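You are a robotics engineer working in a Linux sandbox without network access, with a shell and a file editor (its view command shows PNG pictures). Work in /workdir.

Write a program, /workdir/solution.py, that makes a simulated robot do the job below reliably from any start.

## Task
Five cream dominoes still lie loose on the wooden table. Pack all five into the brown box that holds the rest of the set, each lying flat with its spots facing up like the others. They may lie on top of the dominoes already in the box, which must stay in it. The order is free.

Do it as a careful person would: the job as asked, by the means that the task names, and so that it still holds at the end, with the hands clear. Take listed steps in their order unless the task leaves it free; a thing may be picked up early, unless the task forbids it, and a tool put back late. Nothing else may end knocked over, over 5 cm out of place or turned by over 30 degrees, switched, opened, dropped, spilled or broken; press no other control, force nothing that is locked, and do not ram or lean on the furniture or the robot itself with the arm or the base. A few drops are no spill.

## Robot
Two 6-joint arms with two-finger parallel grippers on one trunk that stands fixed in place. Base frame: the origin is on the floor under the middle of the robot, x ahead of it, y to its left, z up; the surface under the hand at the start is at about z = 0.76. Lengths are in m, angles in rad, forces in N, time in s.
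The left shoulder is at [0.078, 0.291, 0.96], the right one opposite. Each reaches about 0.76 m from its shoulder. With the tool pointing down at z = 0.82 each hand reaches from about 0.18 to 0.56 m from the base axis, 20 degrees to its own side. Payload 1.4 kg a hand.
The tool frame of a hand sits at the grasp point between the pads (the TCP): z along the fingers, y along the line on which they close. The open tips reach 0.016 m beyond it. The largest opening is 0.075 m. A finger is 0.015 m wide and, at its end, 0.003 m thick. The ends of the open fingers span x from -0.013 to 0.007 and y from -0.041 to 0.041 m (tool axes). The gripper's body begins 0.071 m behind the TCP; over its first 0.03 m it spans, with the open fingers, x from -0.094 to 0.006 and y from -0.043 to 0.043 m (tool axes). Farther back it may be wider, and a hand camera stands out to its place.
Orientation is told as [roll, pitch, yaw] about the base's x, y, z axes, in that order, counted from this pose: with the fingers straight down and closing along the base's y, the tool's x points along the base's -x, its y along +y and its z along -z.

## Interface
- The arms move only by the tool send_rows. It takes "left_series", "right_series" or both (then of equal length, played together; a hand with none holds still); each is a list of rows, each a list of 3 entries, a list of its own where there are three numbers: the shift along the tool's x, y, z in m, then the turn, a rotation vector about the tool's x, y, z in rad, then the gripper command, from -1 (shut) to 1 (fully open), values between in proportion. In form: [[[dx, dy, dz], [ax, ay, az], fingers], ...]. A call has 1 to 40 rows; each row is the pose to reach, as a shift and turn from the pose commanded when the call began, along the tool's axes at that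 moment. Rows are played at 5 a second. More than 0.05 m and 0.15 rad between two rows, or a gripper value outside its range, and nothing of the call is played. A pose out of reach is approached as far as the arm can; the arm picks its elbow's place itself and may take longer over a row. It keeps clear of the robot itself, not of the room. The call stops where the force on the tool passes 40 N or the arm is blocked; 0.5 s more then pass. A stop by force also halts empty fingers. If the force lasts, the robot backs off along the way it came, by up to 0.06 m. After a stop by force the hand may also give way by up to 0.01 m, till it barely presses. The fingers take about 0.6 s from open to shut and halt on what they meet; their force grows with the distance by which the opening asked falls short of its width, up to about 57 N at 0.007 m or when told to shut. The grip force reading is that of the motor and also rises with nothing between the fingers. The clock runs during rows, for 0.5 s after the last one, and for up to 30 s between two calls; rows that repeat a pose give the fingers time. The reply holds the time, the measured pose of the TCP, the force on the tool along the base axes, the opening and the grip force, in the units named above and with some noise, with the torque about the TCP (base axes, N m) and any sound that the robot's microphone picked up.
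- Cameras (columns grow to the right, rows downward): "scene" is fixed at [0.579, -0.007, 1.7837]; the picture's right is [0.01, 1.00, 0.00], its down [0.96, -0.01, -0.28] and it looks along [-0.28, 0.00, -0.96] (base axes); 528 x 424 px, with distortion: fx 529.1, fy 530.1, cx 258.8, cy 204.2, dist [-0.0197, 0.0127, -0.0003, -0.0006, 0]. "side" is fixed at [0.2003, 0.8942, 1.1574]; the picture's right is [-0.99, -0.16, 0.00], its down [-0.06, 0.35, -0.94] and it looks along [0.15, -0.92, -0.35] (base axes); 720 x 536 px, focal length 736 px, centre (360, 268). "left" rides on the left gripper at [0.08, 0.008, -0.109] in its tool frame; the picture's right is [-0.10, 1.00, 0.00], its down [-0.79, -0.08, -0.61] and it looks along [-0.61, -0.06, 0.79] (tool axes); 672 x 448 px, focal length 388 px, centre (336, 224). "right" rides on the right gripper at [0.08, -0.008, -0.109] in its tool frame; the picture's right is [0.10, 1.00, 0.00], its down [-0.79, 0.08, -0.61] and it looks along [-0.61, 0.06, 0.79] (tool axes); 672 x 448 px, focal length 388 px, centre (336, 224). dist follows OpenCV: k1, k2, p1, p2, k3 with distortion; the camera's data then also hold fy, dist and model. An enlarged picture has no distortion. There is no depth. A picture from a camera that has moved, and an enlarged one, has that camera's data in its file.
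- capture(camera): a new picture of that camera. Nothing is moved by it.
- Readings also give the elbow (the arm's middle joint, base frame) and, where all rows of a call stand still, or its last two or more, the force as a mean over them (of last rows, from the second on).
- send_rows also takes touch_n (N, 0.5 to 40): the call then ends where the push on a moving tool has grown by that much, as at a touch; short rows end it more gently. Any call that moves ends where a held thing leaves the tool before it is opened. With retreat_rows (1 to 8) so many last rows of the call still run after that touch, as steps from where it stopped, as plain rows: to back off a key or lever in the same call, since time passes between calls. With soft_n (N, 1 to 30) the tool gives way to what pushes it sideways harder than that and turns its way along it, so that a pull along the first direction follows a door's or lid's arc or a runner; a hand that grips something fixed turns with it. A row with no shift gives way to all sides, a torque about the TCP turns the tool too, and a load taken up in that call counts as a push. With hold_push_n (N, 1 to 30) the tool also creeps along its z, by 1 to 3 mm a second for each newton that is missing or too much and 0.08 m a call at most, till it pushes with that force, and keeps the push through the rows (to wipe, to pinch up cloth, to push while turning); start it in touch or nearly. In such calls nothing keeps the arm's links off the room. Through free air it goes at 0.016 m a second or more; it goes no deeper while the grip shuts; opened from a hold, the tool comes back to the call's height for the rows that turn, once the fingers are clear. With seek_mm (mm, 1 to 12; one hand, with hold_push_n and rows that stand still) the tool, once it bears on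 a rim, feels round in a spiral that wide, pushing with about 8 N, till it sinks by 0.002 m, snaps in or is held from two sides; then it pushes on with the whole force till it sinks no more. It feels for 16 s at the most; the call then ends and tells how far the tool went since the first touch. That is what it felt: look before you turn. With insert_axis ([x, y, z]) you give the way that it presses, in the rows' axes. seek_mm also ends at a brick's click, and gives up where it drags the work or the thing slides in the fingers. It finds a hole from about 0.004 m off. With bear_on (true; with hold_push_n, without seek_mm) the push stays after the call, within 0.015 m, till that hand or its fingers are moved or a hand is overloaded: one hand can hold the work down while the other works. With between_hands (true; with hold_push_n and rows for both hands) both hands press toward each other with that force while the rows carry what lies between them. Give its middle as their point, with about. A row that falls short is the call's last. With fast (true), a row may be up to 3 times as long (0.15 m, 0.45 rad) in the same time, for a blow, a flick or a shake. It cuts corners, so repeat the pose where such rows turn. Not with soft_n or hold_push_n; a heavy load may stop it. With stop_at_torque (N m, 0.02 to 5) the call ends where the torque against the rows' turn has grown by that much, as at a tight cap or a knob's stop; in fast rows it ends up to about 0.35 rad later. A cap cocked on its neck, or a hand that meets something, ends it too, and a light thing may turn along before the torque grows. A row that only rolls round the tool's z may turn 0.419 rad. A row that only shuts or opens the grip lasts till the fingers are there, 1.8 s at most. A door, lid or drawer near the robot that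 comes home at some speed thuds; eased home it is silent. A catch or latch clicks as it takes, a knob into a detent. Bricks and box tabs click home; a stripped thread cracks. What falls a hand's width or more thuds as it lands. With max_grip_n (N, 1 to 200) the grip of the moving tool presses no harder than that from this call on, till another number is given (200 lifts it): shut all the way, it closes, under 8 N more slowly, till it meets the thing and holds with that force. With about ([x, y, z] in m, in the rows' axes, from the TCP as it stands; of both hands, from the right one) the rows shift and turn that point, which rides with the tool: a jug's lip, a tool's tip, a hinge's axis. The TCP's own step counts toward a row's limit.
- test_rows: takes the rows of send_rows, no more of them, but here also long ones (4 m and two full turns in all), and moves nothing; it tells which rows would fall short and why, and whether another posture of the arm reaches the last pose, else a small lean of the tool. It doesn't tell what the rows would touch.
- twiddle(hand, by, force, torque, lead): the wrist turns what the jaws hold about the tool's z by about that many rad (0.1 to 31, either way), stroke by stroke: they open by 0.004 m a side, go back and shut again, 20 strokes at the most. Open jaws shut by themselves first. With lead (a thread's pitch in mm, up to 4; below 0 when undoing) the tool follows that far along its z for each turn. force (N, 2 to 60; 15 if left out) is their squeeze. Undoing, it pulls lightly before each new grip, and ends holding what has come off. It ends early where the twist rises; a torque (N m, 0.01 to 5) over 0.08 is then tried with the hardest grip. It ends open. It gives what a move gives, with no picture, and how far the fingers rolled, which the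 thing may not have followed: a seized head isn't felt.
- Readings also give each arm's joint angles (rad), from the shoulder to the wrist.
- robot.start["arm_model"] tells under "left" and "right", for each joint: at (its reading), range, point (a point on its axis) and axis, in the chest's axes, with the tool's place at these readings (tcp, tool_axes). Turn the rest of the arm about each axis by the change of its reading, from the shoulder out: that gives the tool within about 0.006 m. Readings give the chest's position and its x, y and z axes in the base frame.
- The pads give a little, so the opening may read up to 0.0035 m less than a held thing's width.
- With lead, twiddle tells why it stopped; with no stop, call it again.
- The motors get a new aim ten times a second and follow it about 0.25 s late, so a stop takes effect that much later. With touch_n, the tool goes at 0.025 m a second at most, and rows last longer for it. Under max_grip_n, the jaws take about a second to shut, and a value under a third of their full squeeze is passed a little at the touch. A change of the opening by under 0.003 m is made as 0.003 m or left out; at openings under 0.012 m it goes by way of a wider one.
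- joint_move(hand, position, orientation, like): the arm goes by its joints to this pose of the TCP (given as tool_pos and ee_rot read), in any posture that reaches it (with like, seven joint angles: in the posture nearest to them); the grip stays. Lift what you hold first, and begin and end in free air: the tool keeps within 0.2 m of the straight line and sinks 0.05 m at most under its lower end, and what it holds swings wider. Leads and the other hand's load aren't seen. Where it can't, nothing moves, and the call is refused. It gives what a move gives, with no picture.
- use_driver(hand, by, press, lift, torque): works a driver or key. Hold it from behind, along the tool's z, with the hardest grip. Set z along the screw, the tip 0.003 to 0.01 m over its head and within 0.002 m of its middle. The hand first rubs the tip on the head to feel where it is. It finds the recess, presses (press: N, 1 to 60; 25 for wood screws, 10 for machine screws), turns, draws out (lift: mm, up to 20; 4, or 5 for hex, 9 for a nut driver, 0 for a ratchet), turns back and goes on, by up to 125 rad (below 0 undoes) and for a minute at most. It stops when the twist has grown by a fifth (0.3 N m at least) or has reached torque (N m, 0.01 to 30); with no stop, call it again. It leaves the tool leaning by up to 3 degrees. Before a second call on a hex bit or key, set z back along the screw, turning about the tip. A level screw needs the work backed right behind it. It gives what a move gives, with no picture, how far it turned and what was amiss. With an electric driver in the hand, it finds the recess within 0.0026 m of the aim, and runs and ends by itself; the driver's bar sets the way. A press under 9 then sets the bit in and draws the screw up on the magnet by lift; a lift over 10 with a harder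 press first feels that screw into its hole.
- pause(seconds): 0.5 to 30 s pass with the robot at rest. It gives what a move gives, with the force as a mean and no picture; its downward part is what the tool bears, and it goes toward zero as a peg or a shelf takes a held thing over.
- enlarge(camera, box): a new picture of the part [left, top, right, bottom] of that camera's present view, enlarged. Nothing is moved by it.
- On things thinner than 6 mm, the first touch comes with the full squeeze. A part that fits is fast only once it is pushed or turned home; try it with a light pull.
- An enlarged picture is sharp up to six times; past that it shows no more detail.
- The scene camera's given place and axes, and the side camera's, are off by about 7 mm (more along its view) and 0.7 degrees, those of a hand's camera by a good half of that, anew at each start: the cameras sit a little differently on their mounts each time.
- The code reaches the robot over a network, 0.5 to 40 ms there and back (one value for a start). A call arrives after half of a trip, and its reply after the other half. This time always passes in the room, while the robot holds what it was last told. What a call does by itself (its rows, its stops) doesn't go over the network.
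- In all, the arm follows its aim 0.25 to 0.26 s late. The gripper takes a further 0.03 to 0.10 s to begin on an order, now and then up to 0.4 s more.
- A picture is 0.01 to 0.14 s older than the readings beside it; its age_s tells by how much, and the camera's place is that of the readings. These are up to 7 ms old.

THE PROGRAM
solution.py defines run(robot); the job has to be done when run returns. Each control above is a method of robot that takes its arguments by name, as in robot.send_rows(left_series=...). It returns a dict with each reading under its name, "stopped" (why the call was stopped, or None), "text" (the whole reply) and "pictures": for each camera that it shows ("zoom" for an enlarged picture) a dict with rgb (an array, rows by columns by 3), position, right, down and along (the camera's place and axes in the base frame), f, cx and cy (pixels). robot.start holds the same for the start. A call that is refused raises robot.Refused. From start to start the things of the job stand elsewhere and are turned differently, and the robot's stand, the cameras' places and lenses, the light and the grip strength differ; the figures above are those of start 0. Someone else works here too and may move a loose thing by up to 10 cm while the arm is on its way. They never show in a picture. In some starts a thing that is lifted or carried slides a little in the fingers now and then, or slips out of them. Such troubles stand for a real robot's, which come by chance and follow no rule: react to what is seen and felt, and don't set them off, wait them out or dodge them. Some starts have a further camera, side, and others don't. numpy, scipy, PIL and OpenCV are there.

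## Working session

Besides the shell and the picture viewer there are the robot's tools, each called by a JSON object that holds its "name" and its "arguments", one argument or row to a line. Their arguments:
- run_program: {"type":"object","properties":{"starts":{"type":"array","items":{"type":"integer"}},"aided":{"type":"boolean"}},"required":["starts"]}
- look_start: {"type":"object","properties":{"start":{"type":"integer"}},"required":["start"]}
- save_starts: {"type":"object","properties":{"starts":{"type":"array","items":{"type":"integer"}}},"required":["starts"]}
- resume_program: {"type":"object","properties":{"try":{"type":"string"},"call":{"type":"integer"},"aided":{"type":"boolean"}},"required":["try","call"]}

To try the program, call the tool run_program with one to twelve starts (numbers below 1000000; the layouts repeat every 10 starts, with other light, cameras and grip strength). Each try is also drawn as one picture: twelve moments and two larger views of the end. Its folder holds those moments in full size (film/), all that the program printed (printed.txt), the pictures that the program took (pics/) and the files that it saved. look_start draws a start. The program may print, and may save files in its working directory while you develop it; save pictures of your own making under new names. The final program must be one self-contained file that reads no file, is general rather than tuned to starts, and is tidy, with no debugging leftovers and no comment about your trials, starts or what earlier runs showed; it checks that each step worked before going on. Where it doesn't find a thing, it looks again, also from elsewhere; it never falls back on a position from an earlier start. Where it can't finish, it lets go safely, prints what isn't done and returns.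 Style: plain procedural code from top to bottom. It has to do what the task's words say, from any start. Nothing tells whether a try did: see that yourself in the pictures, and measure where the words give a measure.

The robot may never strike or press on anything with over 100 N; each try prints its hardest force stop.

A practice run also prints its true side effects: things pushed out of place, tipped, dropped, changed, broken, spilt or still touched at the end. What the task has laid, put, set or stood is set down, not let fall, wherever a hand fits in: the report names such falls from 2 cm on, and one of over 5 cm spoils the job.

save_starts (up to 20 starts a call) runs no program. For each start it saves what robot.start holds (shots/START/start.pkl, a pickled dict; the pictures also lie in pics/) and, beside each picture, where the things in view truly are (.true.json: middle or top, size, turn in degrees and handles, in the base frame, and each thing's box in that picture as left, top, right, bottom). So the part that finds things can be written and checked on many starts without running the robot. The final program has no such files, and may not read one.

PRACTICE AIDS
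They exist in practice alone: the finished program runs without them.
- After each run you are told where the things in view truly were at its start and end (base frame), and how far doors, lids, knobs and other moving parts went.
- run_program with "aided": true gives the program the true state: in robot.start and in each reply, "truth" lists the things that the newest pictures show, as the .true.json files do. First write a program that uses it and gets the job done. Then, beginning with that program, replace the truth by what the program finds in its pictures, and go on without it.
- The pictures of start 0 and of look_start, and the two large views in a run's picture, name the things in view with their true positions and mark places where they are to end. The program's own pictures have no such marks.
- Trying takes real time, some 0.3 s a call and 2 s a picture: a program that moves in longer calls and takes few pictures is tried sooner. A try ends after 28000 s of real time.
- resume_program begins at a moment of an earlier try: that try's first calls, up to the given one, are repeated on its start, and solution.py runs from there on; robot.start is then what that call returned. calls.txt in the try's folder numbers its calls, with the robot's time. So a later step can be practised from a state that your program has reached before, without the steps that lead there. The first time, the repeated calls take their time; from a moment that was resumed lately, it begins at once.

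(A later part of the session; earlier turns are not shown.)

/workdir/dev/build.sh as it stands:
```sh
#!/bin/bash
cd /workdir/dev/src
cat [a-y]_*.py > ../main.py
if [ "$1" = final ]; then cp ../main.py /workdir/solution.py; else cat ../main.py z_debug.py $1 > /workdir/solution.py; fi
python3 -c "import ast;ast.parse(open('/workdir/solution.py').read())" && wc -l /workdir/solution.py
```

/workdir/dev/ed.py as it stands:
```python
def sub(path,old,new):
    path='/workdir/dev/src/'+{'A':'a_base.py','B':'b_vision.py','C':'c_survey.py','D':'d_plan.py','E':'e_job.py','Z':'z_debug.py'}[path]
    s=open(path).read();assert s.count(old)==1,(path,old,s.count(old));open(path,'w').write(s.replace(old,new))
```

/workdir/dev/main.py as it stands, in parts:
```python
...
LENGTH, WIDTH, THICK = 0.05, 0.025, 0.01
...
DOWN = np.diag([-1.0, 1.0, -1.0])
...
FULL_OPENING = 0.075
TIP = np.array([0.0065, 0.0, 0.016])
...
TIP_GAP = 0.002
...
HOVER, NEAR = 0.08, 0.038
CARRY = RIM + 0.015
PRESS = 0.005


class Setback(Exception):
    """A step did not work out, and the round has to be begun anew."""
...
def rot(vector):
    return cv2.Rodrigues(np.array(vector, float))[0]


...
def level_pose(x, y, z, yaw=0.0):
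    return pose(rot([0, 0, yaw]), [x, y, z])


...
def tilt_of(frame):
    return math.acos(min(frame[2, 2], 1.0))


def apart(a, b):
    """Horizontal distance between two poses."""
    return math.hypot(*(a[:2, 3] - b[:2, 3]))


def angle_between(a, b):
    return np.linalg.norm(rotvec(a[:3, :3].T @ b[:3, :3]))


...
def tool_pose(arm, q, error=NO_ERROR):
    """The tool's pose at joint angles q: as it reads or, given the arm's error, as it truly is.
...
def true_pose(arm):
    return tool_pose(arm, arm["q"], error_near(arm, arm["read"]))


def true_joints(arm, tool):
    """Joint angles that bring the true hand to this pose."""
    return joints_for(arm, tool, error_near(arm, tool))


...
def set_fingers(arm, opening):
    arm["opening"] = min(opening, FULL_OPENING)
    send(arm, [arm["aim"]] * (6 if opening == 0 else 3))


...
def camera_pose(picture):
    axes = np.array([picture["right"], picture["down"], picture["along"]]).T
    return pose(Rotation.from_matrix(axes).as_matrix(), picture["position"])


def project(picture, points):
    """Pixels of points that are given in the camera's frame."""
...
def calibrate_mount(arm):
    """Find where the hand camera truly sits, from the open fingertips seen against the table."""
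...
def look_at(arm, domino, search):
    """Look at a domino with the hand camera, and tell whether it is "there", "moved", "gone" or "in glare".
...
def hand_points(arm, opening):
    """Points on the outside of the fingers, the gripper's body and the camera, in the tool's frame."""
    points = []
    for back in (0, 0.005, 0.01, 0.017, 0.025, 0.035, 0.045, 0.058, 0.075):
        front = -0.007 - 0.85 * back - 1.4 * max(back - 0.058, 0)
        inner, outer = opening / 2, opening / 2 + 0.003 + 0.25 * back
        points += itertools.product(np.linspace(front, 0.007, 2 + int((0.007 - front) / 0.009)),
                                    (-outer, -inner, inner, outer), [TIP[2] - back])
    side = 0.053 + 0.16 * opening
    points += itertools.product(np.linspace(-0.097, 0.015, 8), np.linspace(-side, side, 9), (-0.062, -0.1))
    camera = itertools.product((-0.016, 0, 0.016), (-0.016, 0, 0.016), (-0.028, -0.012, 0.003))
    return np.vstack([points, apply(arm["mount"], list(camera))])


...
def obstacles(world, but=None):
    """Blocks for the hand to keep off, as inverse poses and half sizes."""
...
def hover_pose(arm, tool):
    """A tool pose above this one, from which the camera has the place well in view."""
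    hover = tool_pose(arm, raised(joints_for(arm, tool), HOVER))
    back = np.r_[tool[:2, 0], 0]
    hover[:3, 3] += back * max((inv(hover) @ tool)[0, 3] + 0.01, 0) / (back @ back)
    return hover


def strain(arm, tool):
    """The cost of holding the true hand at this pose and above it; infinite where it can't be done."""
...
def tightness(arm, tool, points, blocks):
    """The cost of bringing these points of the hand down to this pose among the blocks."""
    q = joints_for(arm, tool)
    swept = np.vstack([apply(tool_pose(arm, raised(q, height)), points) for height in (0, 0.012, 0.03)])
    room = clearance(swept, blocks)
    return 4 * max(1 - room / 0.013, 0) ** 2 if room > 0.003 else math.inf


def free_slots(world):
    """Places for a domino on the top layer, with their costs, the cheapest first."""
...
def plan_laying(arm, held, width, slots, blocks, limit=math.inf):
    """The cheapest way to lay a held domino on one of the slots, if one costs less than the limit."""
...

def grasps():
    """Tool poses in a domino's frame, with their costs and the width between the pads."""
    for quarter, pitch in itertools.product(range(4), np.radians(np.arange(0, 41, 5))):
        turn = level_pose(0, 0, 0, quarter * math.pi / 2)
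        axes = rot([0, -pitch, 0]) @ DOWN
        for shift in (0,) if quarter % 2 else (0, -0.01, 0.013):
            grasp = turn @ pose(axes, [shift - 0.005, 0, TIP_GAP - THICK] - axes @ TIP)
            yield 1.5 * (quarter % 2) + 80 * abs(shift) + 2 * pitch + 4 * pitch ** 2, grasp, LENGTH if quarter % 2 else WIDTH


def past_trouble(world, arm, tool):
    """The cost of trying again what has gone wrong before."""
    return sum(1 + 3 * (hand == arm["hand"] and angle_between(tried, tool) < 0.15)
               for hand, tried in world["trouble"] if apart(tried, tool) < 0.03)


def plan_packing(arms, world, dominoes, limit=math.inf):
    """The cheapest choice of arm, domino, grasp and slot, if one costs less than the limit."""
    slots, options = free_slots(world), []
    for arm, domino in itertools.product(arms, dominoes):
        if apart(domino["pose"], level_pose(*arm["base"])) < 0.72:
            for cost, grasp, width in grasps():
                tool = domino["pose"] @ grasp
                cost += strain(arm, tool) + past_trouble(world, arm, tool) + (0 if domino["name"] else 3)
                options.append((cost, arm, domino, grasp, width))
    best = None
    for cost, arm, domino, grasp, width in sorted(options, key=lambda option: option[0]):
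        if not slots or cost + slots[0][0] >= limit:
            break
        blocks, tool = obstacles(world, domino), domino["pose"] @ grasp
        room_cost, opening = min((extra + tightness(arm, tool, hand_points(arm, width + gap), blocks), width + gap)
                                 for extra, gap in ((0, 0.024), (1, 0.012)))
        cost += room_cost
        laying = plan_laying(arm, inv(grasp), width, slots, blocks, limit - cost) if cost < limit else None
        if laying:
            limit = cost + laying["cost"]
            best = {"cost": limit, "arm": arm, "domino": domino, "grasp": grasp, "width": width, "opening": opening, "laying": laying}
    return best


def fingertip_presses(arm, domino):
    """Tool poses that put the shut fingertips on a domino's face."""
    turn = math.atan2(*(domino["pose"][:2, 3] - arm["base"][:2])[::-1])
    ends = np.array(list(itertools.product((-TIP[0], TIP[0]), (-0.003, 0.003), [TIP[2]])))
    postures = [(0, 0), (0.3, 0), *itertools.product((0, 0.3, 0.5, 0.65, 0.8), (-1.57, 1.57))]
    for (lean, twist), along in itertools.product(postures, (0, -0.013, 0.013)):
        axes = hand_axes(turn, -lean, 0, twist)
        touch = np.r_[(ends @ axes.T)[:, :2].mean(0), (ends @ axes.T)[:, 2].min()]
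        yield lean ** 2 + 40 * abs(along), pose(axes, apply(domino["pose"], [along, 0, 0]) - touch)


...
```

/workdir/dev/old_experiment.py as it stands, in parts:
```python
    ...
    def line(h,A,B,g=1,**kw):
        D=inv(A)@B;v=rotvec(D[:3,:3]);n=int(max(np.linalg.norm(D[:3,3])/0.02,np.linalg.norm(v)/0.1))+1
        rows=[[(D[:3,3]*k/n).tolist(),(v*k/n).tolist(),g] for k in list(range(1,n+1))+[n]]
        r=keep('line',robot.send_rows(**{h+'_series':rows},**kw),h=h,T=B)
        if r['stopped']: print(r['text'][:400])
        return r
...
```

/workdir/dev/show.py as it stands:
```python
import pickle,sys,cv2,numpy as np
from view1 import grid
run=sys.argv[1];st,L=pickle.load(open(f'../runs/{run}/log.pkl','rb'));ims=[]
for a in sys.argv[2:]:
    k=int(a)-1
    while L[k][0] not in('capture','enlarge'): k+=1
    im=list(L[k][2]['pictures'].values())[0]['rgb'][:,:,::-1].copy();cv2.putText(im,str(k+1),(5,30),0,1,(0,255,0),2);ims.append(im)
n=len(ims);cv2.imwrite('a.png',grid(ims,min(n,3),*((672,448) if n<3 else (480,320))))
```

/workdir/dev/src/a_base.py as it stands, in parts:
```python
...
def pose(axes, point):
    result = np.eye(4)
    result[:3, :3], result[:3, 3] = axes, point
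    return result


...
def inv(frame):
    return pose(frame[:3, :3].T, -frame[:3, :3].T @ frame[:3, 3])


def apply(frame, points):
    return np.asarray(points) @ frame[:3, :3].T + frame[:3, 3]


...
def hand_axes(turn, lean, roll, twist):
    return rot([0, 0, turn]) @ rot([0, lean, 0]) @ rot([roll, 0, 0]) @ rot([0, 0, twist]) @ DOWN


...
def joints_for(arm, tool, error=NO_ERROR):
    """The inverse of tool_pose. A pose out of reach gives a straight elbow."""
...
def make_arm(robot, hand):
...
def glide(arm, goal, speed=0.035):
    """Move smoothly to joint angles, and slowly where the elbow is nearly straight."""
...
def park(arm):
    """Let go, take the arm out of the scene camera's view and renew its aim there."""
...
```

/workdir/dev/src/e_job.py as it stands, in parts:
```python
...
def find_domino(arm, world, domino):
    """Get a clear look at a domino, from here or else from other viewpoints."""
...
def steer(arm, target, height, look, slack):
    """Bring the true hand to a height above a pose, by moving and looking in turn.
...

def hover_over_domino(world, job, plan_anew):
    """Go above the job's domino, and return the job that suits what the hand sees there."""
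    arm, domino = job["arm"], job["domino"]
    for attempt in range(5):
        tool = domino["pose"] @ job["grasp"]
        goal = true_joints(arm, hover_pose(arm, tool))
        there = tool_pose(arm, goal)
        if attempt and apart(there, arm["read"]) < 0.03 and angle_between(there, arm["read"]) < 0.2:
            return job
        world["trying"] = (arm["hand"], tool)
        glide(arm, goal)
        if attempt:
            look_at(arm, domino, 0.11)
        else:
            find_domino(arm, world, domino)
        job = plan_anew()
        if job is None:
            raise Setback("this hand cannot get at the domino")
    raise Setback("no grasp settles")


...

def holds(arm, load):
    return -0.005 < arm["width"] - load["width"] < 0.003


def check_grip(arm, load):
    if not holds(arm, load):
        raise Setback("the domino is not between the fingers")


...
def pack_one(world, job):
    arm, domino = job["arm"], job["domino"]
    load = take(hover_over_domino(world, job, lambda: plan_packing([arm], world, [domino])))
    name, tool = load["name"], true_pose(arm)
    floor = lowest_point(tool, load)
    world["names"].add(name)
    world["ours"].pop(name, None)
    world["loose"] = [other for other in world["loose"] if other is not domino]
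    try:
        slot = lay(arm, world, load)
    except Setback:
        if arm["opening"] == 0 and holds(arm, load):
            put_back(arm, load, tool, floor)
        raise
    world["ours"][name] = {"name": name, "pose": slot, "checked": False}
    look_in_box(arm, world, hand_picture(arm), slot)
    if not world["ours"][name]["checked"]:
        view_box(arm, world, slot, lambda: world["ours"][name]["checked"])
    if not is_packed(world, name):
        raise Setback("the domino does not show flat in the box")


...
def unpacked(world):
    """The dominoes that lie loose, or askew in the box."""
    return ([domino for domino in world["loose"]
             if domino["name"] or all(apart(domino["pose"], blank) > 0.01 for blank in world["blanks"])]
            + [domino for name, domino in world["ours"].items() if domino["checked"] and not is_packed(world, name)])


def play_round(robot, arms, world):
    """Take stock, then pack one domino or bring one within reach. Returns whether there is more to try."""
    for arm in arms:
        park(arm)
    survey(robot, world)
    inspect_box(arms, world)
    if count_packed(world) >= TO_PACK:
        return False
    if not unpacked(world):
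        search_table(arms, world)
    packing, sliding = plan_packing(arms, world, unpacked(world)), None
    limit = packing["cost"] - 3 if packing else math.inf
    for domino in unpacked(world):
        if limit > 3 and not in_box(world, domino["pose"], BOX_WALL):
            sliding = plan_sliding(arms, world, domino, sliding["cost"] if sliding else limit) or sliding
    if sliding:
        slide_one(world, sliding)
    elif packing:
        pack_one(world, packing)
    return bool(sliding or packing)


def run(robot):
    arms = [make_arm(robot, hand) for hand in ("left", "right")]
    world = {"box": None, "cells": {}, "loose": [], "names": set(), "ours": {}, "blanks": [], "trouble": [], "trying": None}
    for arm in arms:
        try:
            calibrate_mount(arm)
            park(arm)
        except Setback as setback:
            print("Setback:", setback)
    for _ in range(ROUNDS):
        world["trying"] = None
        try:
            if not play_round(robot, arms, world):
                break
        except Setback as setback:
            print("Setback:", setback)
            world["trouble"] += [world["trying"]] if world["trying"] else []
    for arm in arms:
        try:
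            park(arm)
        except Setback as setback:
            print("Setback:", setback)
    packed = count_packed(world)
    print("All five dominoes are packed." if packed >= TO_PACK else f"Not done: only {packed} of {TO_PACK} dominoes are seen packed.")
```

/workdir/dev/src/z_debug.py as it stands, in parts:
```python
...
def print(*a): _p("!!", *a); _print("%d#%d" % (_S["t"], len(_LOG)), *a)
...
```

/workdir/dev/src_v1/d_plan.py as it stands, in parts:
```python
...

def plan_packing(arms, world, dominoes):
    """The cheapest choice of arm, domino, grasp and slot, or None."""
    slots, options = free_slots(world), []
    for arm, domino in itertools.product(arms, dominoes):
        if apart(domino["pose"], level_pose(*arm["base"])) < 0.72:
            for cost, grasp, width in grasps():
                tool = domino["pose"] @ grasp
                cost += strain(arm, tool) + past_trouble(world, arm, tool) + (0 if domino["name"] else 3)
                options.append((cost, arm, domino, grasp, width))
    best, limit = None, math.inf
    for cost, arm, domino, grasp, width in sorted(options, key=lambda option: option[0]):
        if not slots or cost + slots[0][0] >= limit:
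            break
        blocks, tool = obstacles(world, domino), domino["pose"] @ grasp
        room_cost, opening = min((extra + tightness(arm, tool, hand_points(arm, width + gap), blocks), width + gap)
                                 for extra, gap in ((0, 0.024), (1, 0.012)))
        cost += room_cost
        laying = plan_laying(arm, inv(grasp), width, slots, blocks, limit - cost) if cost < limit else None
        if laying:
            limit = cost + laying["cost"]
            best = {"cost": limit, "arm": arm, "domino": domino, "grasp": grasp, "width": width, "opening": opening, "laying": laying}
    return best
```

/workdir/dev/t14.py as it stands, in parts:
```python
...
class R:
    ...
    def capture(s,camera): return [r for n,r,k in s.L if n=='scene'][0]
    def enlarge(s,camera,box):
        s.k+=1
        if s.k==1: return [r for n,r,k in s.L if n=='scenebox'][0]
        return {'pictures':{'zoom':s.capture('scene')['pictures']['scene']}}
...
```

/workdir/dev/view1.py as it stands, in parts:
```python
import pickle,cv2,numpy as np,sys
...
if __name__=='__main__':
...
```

{"name": "run_program", "arguments": {
  "starts": [3,13]
}}

```text
start 3: the program ran to its end; ended at 91 s after 55 calls; force stops 0; side effects: none; picture: runs/012_start3/film.png
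truly, at the start (base frame, m): double nine domino middle [0.383, -0.364, 0.765], turned 163.0 degrees; domino box top [0.404, -0.019, 0.764], turned -51.0 degrees; nine six domino middle [0.476, -0.345, 0.765], turned -17.0 degrees; six three domino middle [0.656, -0.008, 0.765], turned -8.0 degrees; eight three domino middle [0.374, 0.312, 0.765], turned 92.0 degrees; eight one domino middle [0.289, 0.297, 0.765], turned 8.0 degrees; double five domino middle [0.349, 0.075, 0.779], turned -51.0 degrees; five one domino middle [0.375, 0.097, 0.769], turned -51.0 degrees; double one domino middle [0.349, 0.076, 0.769], turned -51.0 degrees; seven blank domino middle [0.323, 0.054, 0.779], turned -51.0 degrees; four two domino middle [0.323, 0.054, 0.769], turned -51.0 degrees; four blank domino middle [0.383, 0.034, 0.779], turned -51.0 degrees; three blank domino middle [0.41, 0.055, 0.769], turned -51.0 degrees; five four domino middle [0.383, 0.033, 0.769], turned -51.0 degrees; seven six domino middle [0.296, 0.032, 0.779], turned -51.0 degrees; four three domino middle [0.356, 0.012, 0.779], turned -51.0 degrees
truly, at the end (base frame, m): double nine domino middle [0.383, -0.364, 0.765], turned 163.0 degrees; domino box top [0.404, -0.019, 0.764], turned -51.0 degrees; nine six domino middle [0.476, -0.345, 0.765], turned -17.0 degrees; six three domino middle [0.655, -0.006, 0.765], turned -8.0 degrees; eight three domino middle [0.374, 0.312, 0.765], turned 92.0 degrees; eight one domino middle [0.289, 0.297, 0.765], turned 8.0 degrees
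70#38 tip [648.   -0.9 775.2] aim [646.5  -3.6 767.2] [-1.4, -0.5, 2.6]
71#40 tip [644.3   5.8 773.9] aim [641.3   7.  767.1] [-1.1, -1.6, 2.4]
72#42 tip [637.1  19.6 770.6] aim [634.   21.  767.1] [-0.8, 0.1, 0.8]
74#44 tip [628.3  32.7 767.1] aim [626.4  34.7 767.1] [7.3, 3.4, -2.2]
75#46 tip [618.1  46.  762.5] aim [618.4  48.2 767.1] [0.4, -0.8, -0.8]
77#48 tip [611.9  56.7 761.5] aim [610.1  61.4 767.1] [6.1, 2.3, -0.8]
78#50 tip [604.6  69.8 761.8] aim [601.5  74.3 767.2] [9.9, 4.3, -3.8]
91#55 Not done: only 0 of 1 dominoes are seen packed.

start 13: the program ran to its end; ended at 102 s after 62 calls; force stops 0; side effects: none; picture: runs/012_start13/film.png
truly, at the start (base frame, m): double nine domino middle [0.383, -0.364, 0.765], turned 163.0 degrees; domino box top [0.404, -0.019, 0.764], turned -51.0 degrees; nine six domino middle [0.476, -0.345, 0.765], turned -17.0 degrees; six three domino middle [0.656, -0.008, 0.765], turned -8.0 degrees; eight three domino middle [0.374, 0.312, 0.765], turned 92.0 degrees; eight one domino middle [0.289, 0.297, 0.765], turned 8.0 degrees; nine seven domino middle [0.433, -0.135, 0.779], turned -51.0 degrees; seven two domino middle [0.398, -0.094, 0.779], turned -51.0 degrees; double five domino middle [0.349, 0.075, 0.779], turned -51.0 degrees; seven blank domino middle [0.323, 0.054, 0.779], turned -51.0 degrees; double seven domino middle [0.432, -0.135, 0.769], turned -51.0 degrees; nine eight domino middle [0.398, -0.093, 0.769], turned -51.0 degrees; seven six domino middle [0.296, 0.032, 0.779], turned -51.0 degrees; double one domino middle [0.349, 0.076, 0.769], turned -51.0 degrees; nine four domino middle [0.459, -0.114, 0.779], turned -51.0 degrees; four two domino middle [0.323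, 0.054, 0.769], turned -51.0 degrees
truly, at the end (base frame, m): double nine domino middle [0.383, -0.364, 0.765], turned 163.0 degrees; domino box top [0.404, -0.019, 0.764], turned -51.0 degrees; nine six domino middle [0.476, -0.345, 0.765], turned -17.0 degrees; six three domino middle [0.652, -0.006, 0.765], turned -8.0 degrees; eight three domino middle [0.374, 0.312, 0.765], turned 92.0 degrees; eight one domino middle [0.289, 0.297, 0.765], turned 8.0 degrees
81#45 tip [659.8 -19.6 777.1] aim [656.5 -18.  767.2] [3.1, -1.2, 0.7]
83#47 tip [654.6 -16.5 771.2] aim [648.6 -12.9 767.2] [5.6, -2.7, -1.7]
84#49 tip [642.4  -9.9 770.9] aim [637.   -5.7 767.2] [5.1, -2.9, -2.1]
85#51 tip [628.4  -0.8 768.4] aim [624.2   1.9 767.2] [3.5, -2.8, -1.6]
87#53 tip [610.4   9.2 760.5] aim [610.1   9.9 767.2] [4.6, -2.8, -2.7]
88#55 tip [594.9  17.8 760.4] aim [594.9  18.3 767.2] [4.3, -2.0, -2.6]
89#57 tip [578.1  26.6 760.3] aim [578.5  27.  767.2] [5.0, -3.0, -2.7]
102#62 Not done: only 0 of 1 dominoes are seen packed.
```

```bash
cd /workdir/dev; python3 show.py 012_start13 45 47 49 51 53 55; cp a.png b.png; python3 show.py 012_start3 38 40 42 44 46 48; python3 -c "
import cv2,numpy as np;cv2.imwrite('a.png',np.vstack([cv2.imread('b.png'),cv2.imread('a.png')]))"
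```

```text
(no output)
```

View /workdir/dev/a.png

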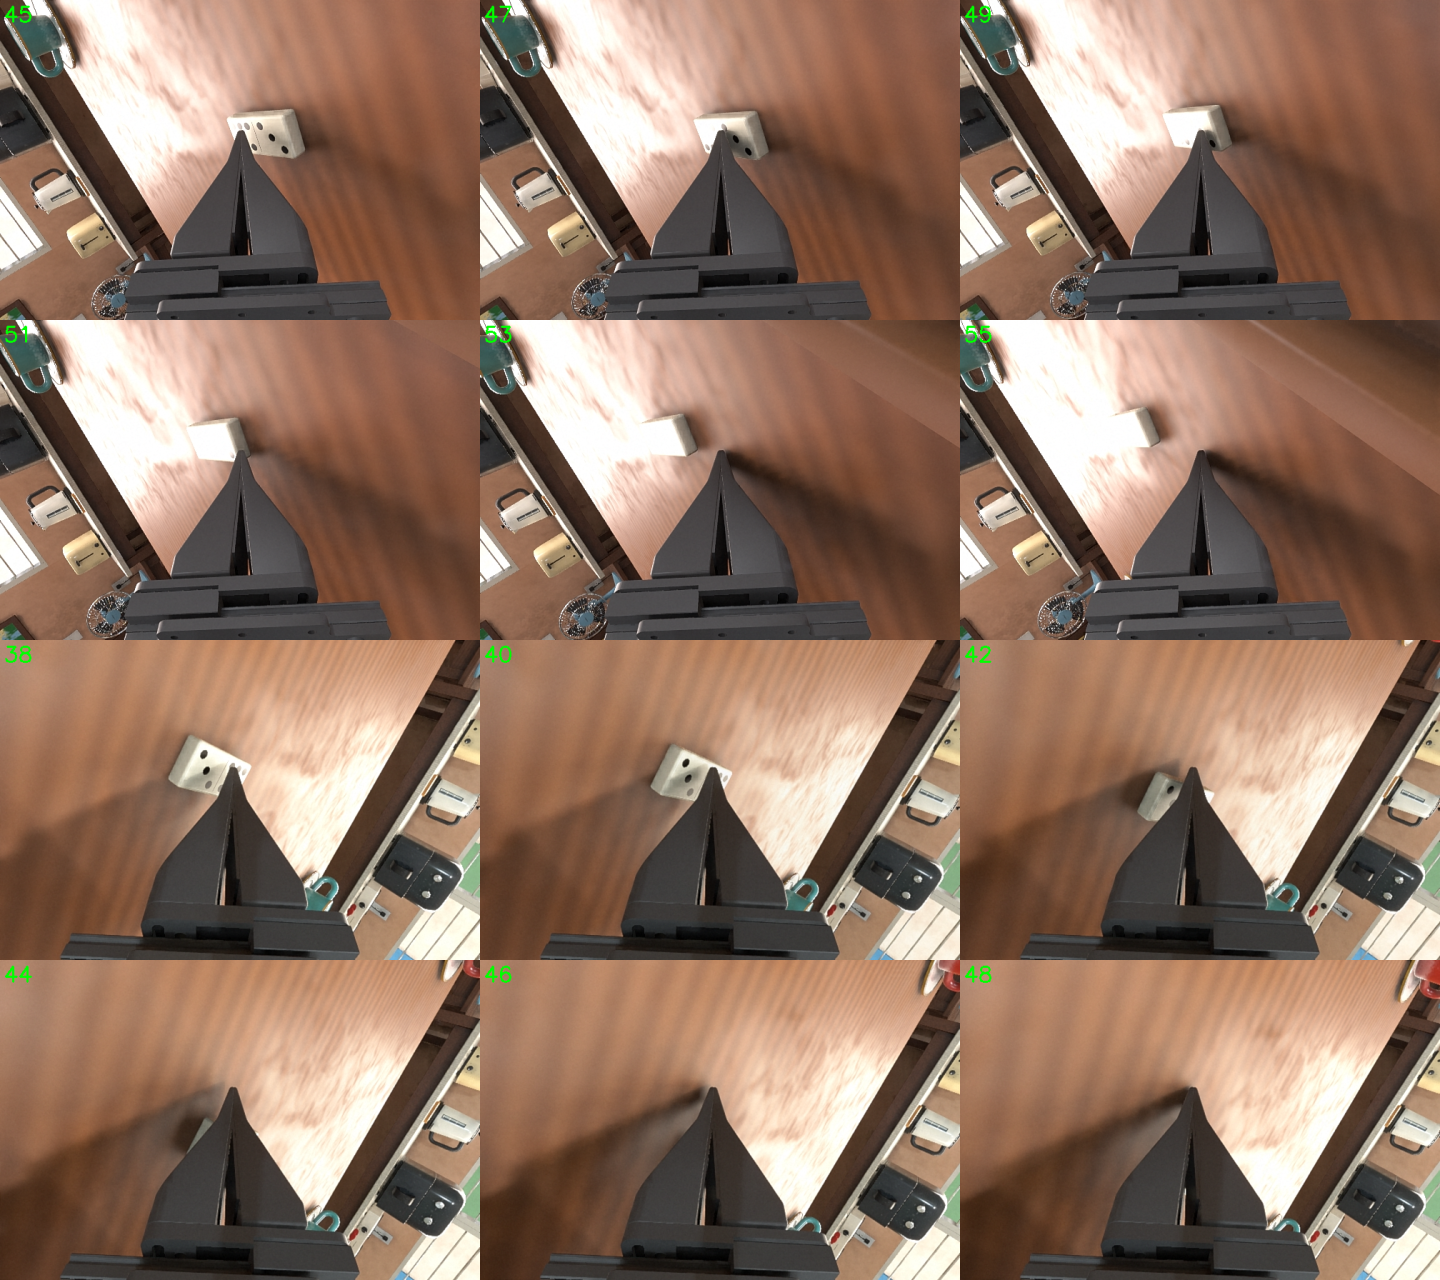

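```bash
cd /workdir/dev; cat > src/z_exp3.py <<'E'
def _run(robot):
    arms = [make_arm(robot, hand) for hand in ("left", "right")]
    calibrate_mount(arms[0]); park(arms[0]); park(arms[1]); arm = arms[0]
    for pitch, z in ((0.0, 0.9), (0.87, 0.83), (0.87, 0.785)):
        glide(arm, joints_for(arm, pose(hand_axes(0.1, -pitch, 0, 0), [0.56, 0.33, z])))
        pic = robot.capture(camera="side")["pictures"]["side"]
        pts = apply(arm["read"], hand_points(arm, arm["opening"]))
        uv = project(pic, apply(inv(camera_pose(pic)), pts)); c = (uv.min(0) + uv.max(0)) / 2
        z = robot.enlarge(camera="side", box=[int(max(v, 0)) for v in (c[0] - 170, c[1] - 130, c[0] + 170, c[1] + 130)])["pictures"]["zoom"]
        im = z["rgb"][:, :, ::-1].copy()
        for p in project(z, apply(inv(camera_pose(z)), pts)): cv2.circle(im, tuple(int(v) for v in p), 1, (0, 0, 255), -1)
        cv2.imwrite("hand%d.png" % len(_LOG), im)
E
./build.sh z_exp3.py; ls ../start0/pics ../shots/*/pics | grep -c side
```

```text
1318 /workdir/solution.py
62
```

{"name": "run_program", "arguments": {
  "starts": [0]
}}

```text
start 0: the program ran to its end; ended at 31 s after 20 calls; force stops 0; side effects: none; picture: runs/013_start0/film.png
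truly, at the start (base frame, m): double nine domino middle [0.292, -0.307, 0.765], turned -77.0 degrees; domino box top [0.369, 0.031, 0.764], turned -80.0 degrees; nine six domino middle [0.521, -0.163, 0.765], turned -122.0 degrees; six three domino middle [0.536, 0.132, 0.765], turned 149.0 degrees; eight three domino middle [0.413, 0.37, 0.765], turned -47.0 degrees; eight one domino middle [0.351, 0.235, 0.765], turned 89.0 degrees; nine seven domino middle [0.337, -0.084, 0.779], turned -80.0 degrees; nine four domino middle [0.371, -0.078, 0.779], turned -80.0 degrees; double seven domino middle [0.337, -0.084, 0.769], turned -80.0 degrees; seven two domino middle [0.328, -0.031, 0.779], turned -80.0 degrees; eight six domino middle [0.37, -0.079, 0.769], turned -80.0 degrees; six five domino middle [0.362, -0.025, 0.779], turned -80.0 degrees; nine eight domino middle [0.328, -0.03, 0.769], turned -80.0 degrees; eight blank domino middle [0.404, -0.072, 0.769], turned -80.0 degrees; nine five domino middle [0.361, -0.025, 0.769], turned -80.0 degrees; double three domino middle [0.395, -0.019, 0.779], turned -80.0 degrees
truly, at the end (base frame, m): double nine domino middle [0.292, -0.307, 0.765], turned -77.0 degrees; domino box top [0.369, 0.031, 0.764], turned -80.0 degrees; nine six domino middle [0.521, -0.163, 0.765], turned -122.0 degrees; six three domino middle [0.536, 0.132, 0.765], turned 149.0 degrees; eight three domino middle [0.413, 0.37, 0.765], turned -47.0 degrees; eight one domino middle [0.351, 0.235, 0.765], turned 89.0 degrees; five one domino middle [0.401, 0.146, 0.769], turned -80.0 degrees; double five domino middle [0.367, 0.14, 0.779], turned -80.0 degrees; double one domino middle [0.368, 0.141, 0.769], turned -80.0 degrees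; three blank domino middle [0.411, 0.093, 0.769], turned -80.0 degrees; seven blank domino middle [0.334, 0.134, 0.779], turned -80.0 degrees; four two domino middle [0.334, 0.134, 0.769], turned -80.0 degrees; four blank domino middle [0.376, 0.087, 0.779], turned -80.0 degrees; five four domino middle [0.376, 0.087, 0.769], turned -80.0 degrees; seven six domino middle [0.3, 0.128, 0.779], turned -80.0 degrees; nine two domino middle [0.301, 0.129, 0.769], turned -80.0 degrees
```

```bash
cd /workdir/dev; python3 -c "
import cv2,glob,numpy as np
fs=sorted(glob.glob('../runs/013_start0/hand*.png'));print(fs);cv2.imwrite('a.png',np.hstack([cv2.imread(f) for f in fs[:3]]))"
```

```text
['../runs/013_start0/hand14.png', '../runs/013_start0/hand17.png', '../runs/013_start0/hand20.png']
```

View /workdir/dev/a.png

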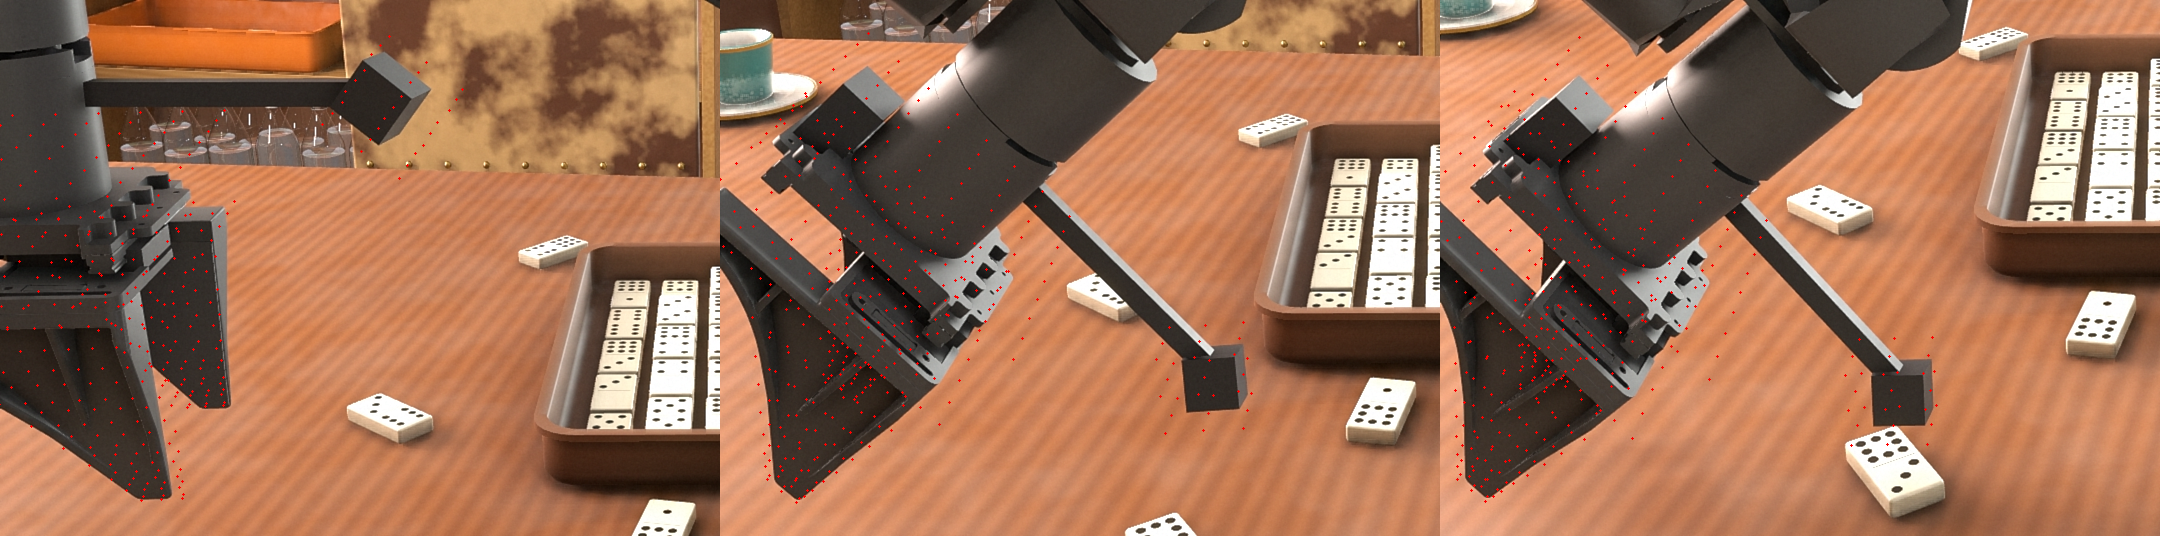

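```bash
cd /workdir/dev; cp src/d_plan.py slide_d_plan.bak; cp src/e_job.py slide_e_job.bak; python3 - <<'E'
from ed import sub
s=open('src/d_plan.py').read();s=s[:s.index('\n\ndef fingertip_presses')];open('src/d_plan.py','w').write(s)
sub('A','PRESS = 0.005\n','')
sub('D','itertools.product((-0.016, 0, 0.016), (-0.016, 0, 0.016), (-0.028, -0.012, 0.003))','itertools.product((-0.014, 0, 0.014), (-0.014, 0, 0.014), (-0.028, -0.012, 0.003))')
s=open('src/d_plan.py').read()
a,b=s.index('def grasps'),s.index('def past_trouble')
s=s[:a]+'''def grasps():
    """Tool poses in a domino's frame, with their costs and the width between the pads.

    A pitched hand reaches farther, and farther still if it comes askew, so that the closing
    fingers turn the domino into line. "held" is the domino's pose in the tool's frame after that.
    """
    for quarter, pitch in itertools.product(range(4), np.radians(np.arange(0, 51, 5))):
        lengthwise, axes = quarter % 2, rot([0, -pitch, 0]) @ DOWN
        shifts = (0,) if lengthwise else (0, -0.01, 0.013)
        skews = (0,) if lengthwise or pitch < 0.6 else (0, -0.3, 0.3, -0.6, 0.6)
        for shift, skew in itertools.product(shifts, skews):
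            square = level_pose(0, 0, 0, quarter * math.pi / 2) @ pose(axes, [shift - 0.005, 0, TIP_GAP - THICK] - axes @ TIP)
            yield {"cost": 1.5 * lengthwise + 80 * abs(shift) + 2 * pitch + 4 * pitch ** 2 + 6 * abs(skew),
                   "grasp": level_pose(0, 0, 0, skew) @ square, "held": inv(square),
                   "width": LENGTH if lengthwise else WIDTH, "span": LENGTH if lengthwise else WIDTH + 0.04 * abs(skew),
                   "margin": 0.024 if pitch < 0.5 else 0.036}


'''+s[b:]
a=s.index('def plan_packing')
s=s[:a]+'''def plan_packing(arms, world, dominoes):
    """The cheapest choice of arm, domino, grasp and slot, or None."""
    slots, options = free_slots(world), []
    for arm, domino in itertools.product(arms, dominoes):
        if apart(domino["pose"], level_pose(*arm["base"])) < 0.75:
            for option in grasps():
                tool = domino["pose"] @ option["grasp"]
                option["cost"] += strain(arm, tool) + past_trouble(world, arm, tool) + (0 if domino["name"] else 3)
                options.append({**option, "arm": arm, "domino": domino})
    best, limit = None, math.inf
    for option in sorted(options, key=lambda option: option["cost"]):
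        if not slots or option["cost"] + slots[0][0] >= limit:
            break
        arm, domino = option["arm"], option["domino"]
        blocks, tool = obstacles(world, domino), domino["pose"] @ option["grasp"]
        openings = [min(option["span"] + gap, FULL_OPENING) for gap in (option["margin"], 0.012)]
        cost, opening = min((option["cost"] + extra + tightness(arm, tool, hand_points(arm, opening), blocks), opening)
                            for extra, opening in enumerate(openings))
        laying = plan_laying(arm, option["held"], option["width"], slots, blocks, limit - cost) if cost < limit else None
        if laying:
            limit = cost + laying["cost"]
            best = {**option, "cost": limit, "opening": opening, "laying": laying}
    return best
'''
open('src/d_plan.py','w').write(s)
s=open('src/e_job.py').read()
a,b=s.index('def hover_over_domino'),s.index('def holds')
s=s[:a]+'''def hover_over_domino(world, job):
    """Go above the job's domino, and return the job that suits what the hand sees there."""
    arm, domino = job["arm"], job["domino"]
    for attempt in range(5):
        tool = domino["pose"] @ job["grasp"]
        goal = true_joints(arm, hover_pose(arm, tool))
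        there = tool_pose(arm, goal)
        if attempt and apart(there, arm["read"]) < 0.03 and angle_between(there, arm["read"]) < 0.2:
            return job
        world["trying"] = (arm["hand"], tool)
        glide(arm, goal)
        if attempt:
            look_at(arm, domino, 0.11)
        else:
            find_domino(arm, world, domino)
        job = plan_packing([arm], world, [domino])
        if job is None:
            raise Setback("no grasp of this hand suits the domino")
    raise Setback("no grasp settles")


def take(job):
    """Close in on the domino and grip it. Returns it with its pose in the tool's frame."""
    arm, domino = job["arm"], job["domino"]

    def look():
        sight = look_at(arm, domino, 0.015)
        if sight in ("moved", "gone"):
            raise Setback(f"the domino has {sight}")

    arm["opening"] = job["opening"]
    steer(arm, lambda: domino["pose"] @ job["grasp"], NEAR, look, 0.003)
    steer(arm, lambda: domino["pose"] @ job["grasp"], 0, look, 0.0012)
    load = {"name": domino["name"], "pose": job["held"].copy(), "width": job["width"]}
    load["pose"][[0, 2], 3] = (inv(true_pose(arm)) @ domino["pose"])[[0, 2], 3]
    set_fingers(arm, 0)
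    check_grip(arm, load)
    return load


'''+s[b:]
a,b=s.index('    packing, sliding = plan_packing'),s.index('def run(robot)')
s=s[:a]+'''    job = plan_packing(arms, world, unpacked(world))
    if job:
        pack_one(world, job)
    return job is not None


'''+s[b:]
s=s.replace('hover_over_domino(world, job, lambda: plan_packing([arm], world, [domino]))','hover_over_domino(world, job)')
s=s.replace('Take stock, then pack one domino or bring one within reach.','Take stock, then pack one domino.')
open('src/e_job.py','w').write(s)
s=open('src/z_debug.py').read()
s='\n'.join(l for l in s.split('\n') if 'plan_sliding' not in l);open('src/z_debug.py','w').write(s)
E
./build.sh z_exp.py; cat t14.py | head -50
cat > t18.py <<'E'
import pickle,time
from main import *
w,arms=pickle.load(open('w3.pkl','rb'));d=[x for x in w['loose'] if x['name']==(6,3)][0]
for a in arms: a['errors']=[]
for x,y in ((.62,0),(.656,0),(.67,0),(.685,0),(.70,0),(.68,.1),(.7,.15),(.72,.3)):
    row=[];t=time.time()
    for yaw in range(0,180,15):
        d['pose']=level_pose(x,y,.77,math.radians(yaw));j=plan_packing(arms,w,[d])
        row.append('   --    ' if not j else '%4.1f p%2.0f%s'%(j['cost'],180-math.degrees(tilt_of(j['grasp'])),'s' if not np.allclose(j['grasp']@j['held'],np.eye(4)) else ' '))
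    print(x,y,' '.join(row),'%.1fs'%((time.time()-t)/12))
E
python3 t18.py
```

```text
1250 /workdir/solution.py
import pickle,time,sys
from main import *
np.set_printoptions(precision=3,suppress=True,linewidth=200)
class R:
    def __init__(s,n):
        s.L=pickle.load(open(f'../runs/003_start{n}/log.pkl','rb'));s.start=s.L[0][1];s.k=0
    def capture(s,camera): return [r for n,r,k in s.L if n=='scene'][0]
    def enlarge(s,camera,box):
        s.k+=1
        if s.k==1: return [r for n,r,k in s.L if n=='scenebox'][0]
        return {'pictures':{'zoom':s.capture('scene')['pictures']['scene']}}
for n in range(10):
    r=R(n);arms=[make_arm(r,h) for h in('left','right')]
    w={"box": None, "faces": {}, "loose": [], "ours": set(), "trouble": [], "trying": None}
    t=time.time();survey(r,w);print(n,w['box'][:2,3],round(math.degrees(yaw_of(w['box']))),len(w['faces']),len(w['loose']),'%.1f s'%(time.time()-t))
    for d in w['loose']:
        t=time.time();j=plan_packing(arms,w,[d],False)
        print('   ',d['name'],d['pose'][:2,3],j and (j['arm']['hand'],round(j['cost'],1),j['width'],round(180-math.degrees(tilt_of(j['grasp']))),round(j['laying']['cost'],1),'bend %.2f'%joints_for(j['arm'],d['pose']@j['grasp'])[2]),'%.1f s'%(time.time()-t))
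0.62 0  7.2 p40   5.7 p40   5.5 p40   7.3 p40s  6.9 p45   8.6 p45s  9.1 p45   6.3 p40   5.8 p45   5.0 p40   4.6 p40   6.4 p40s 0.1s
0.656 0  8.0 p50s  8.7 p45  10.7 p45s 10.0 p45   9.9 p45  10.7 p45  11.1 p50s  9.8 p50s  8.1 p50s  6.3 p50   6.1 p50   6.2 p50  0.1s
0.67 0  8.4 p50s 10.1 p50s 12.5 p50s 10.5 p50  11.4 p50  11.8 p50  14.2 p50s 10.7 p50s  9.0 p50s  7.3 p50   6.4 p50   6.7 p50  0.1s
0.685 0  9.6 p50s 11.3 p50s 15.4 p50s 13.5 p50  14.4 p50s 15.8 p50     --     12.5 p50s 11.0 p50s  9.3 p50s  7.6 p50   8.1 p50  0.1s
0.7 0    --        --        --        --        --        --        --        --        --        --        --        --     0.1s
0.68 0.1  5.6 p45   6.6 p50   8.3 p50s 10.0 p50s  9.0 p45   8.9 p45   9.1 p45   9.6 p45s  8.2 p45s  6.4 p50   5.4 p45   5.3 p45  0.1s
0.7 0.15  5.7 p45   6.5 p50   8.2 p50s  9.9 p50s  9.5 p45   8.9 p45   9.2 p45  10.0 p50s  8.4 p50s  7.0 p50   6.0 p45   5.4 p45  0.1s
0.72 0.3  5.4 p45   6.1 p45   7.0 p50   8.4 p50s 10.0 p50s  9.7 p45   9.0 p45   9.7 p45  10.0 p50s  8.4 p50s  7.0 p50   6.1 p45  0.1s
```

{"name": "run_program", "arguments": {
  "starts": [3,13,14]
}}

```text
start 3: the program ran to its end; ended at 117 s after 79 calls; force stops 0; side effects: none; picture: runs/014_start3/film.png
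truly, at the start (base frame, m): double nine domino middle [0.383, -0.364, 0.765], turned 163.0 degrees; domino box top [0.404, -0.019, 0.764], turned -51.0 degrees; nine six domino middle [0.476, -0.345, 0.765], turned -17.0 degrees; six three domino middle [0.656, -0.008, 0.765], turned -8.0 degrees; eight three domino middle [0.374, 0.312, 0.765], turned 92.0 degrees; eight one domino middle [0.289, 0.297, 0.765], turned 8.0 degrees; double five domino middle [0.349, 0.075, 0.779], turned -51.0 degrees; five one domino middle [0.375, 0.097, 0.769], turned -51.0 degrees; double one domino middle [0.349, 0.076, 0.769], turned -51.0 degrees; seven blank domino middle [0.323, 0.054, 0.779], turned -51.0 degrees; four two domino middle [0.323, 0.054, 0.769], turned -51.0 degrees; four blank domino middle [0.383, 0.034, 0.779], turned -51.0 degrees; three blank domino middle [0.41, 0.055, 0.769], turned -51.0 degrees; five four domino middle [0.383, 0.033, 0.769], turned -51.0 degrees; seven six domino middle [0.296, 0.032, 0.779], turned -51.0 degrees; four three domino middle [0.356, 0.012, 0.779], turned -51.0 degrees
truly, at the end (base frame, m): double nine domino middle [0.383, -0.364, 0.765], turned 163.0 degrees; domino box top [0.404, -0.019, 0.764], turned -51.0 degrees; nine six domino middle [0.476, -0.345, 0.765], turned -17.0 degrees; six three domino middle [0.459, -0.116, 0.789], turned -51.0 degrees; eight three domino middle [0.374, 0.312, 0.765], turned 92.0 degrees; eight one domino middle [0.289, 0.297, 0.765], turned 8.0 degrees
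116#79 All five dominoes are packed.

start 13: the program ran to its end; ended at 155 s after 94 calls; force stops 0; side effects: none; picture: runs/014_start13/film.png
truly, at the start (base frame, m): double nine domino middle [0.383, -0.364, 0.765], turned 163.0 degrees; domino box top [0.404, -0.019, 0.764], turned -51.0 degrees; nine six domino middle [0.476, -0.345, 0.765], turned -17.0 degrees; six three domino middle [0.656, -0.008, 0.765], turned -8.0 degrees; eight three domino middle [0.374, 0.312, 0.765], turned 92.0 degrees; eight one domino middle [0.289, 0.297, 0.765], turned 8.0 degrees; nine seven domino middle [0.433, -0.135, 0.779], turned -51.0 degrees; seven two domino middle [0.398, -0.094, 0.779], turned -51.0 degrees; double five domino middle [0.349, 0.075, 0.779], turned -51.0 degrees; seven blank domino middle [0.323, 0.054, 0.779], turned -51.0 degrees; double seven domino middle [0.432, -0.135, 0.769], turned -51.0 degrees; nine eight domino middle [0.398, -0.093, 0.769], turned -51.0 degrees; seven six domino middle [0.296, 0.032, 0.779], turned -51.0 degrees; double one domino middle [0.349, 0.076, 0.769], turned -51.0 degrees; nine four domino middle [0.459, -0.114, 0.779], turned -51.0 degrees; four two domino middle [0.323, 0.054, 0.769], turned -51.0 degrees
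truly, at the end (base frame, m): double nine domino middle [0.383, -0.364, 0.765], turned 163.0 degrees; domino box top [0.404, -0.019, 0.764], turned -51.0 degrees; nine six domino middle [0.476, -0.345, 0.765], turned -17.0 degrees; six three domino middle [0.459, -0.114, 0.789], turned -51.0 degrees; eight three domino middle [0.374, 0.312, 0.765], turned 92.0 degrees; eight one domino middle [0.289, 0.297, 0.765], turned 8.0 degrees
86#49 Setback: the domino is not between the fingers
154#94 All five dominoes are packed.

start 14: the program ran to its end; ended at 96 s after 64 calls; force stops 0; side effects: none; picture: runs/014_start14/film.png
truly, at the start (base frame, m): double nine domino middle [0.417, -0.194, 0.765], turned -116.0 degrees; domino box top [0.415, 0.048, 0.764], turned 57.0 degrees; nine six domino middle [0.563, -0.281, 0.765], turned 25.0 degrees; six three domino middle [0.65, -0.131, 0.765], turned 174.0 degrees; eight three domino middle [0.453, 0.317, 0.765], turned 119.0 degrees; eight one domino middle [0.352, 0.371, 0.765], turned -113.0 degrees; seven six domino middle [0.4, -0.07, 0.779], turned 57.0 degrees; nine one domino middle [0.43, 0.167, 0.769], turned 57.0 degrees; double six domino middle [0.401, 0.121, 0.769], turned 57.0 degrees; seven blank domino middle [0.371, -0.051, 0.779], turned 57.0 degrees; nine two domino middle [0.399, -0.07, 0.769], turned 57.0 degrees; double three domino middle [0.43, 0.102, 0.779], turned 57.0 degrees; four two domino middle [0.371, -0.052, 0.769], turned 57.0 degrees; double five domino middle [0.343, -0.034, 0.779], turned 57.0 degrees; nine three domino middle [0.372, 0.076, 0.769], turned 57.0 degrees; eight blank domino middle [0.459, 0.148, 0.769], turned 57.0 degrees
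truly, at the end (base frame, m): double nine domino middle [0.417, -0.194, 0.765], turned -116.0 degrees; domino box top [0.415, 0.048, 0.764], turned 57.0 degrees; nine six domino middle [0.563, -0.281, 0.765], turned 25.0 degrees; six three domino middle [0.429, 0.104, 0.789], turned -123.0 degrees; eight three domino middle [0.453, 0.317, 0.765], turned 119.0 degrees; eight one domino middle [0.352, 0.371, 0.765], turned -113.0 degrees
94#64 All five dominoes are packed.
```

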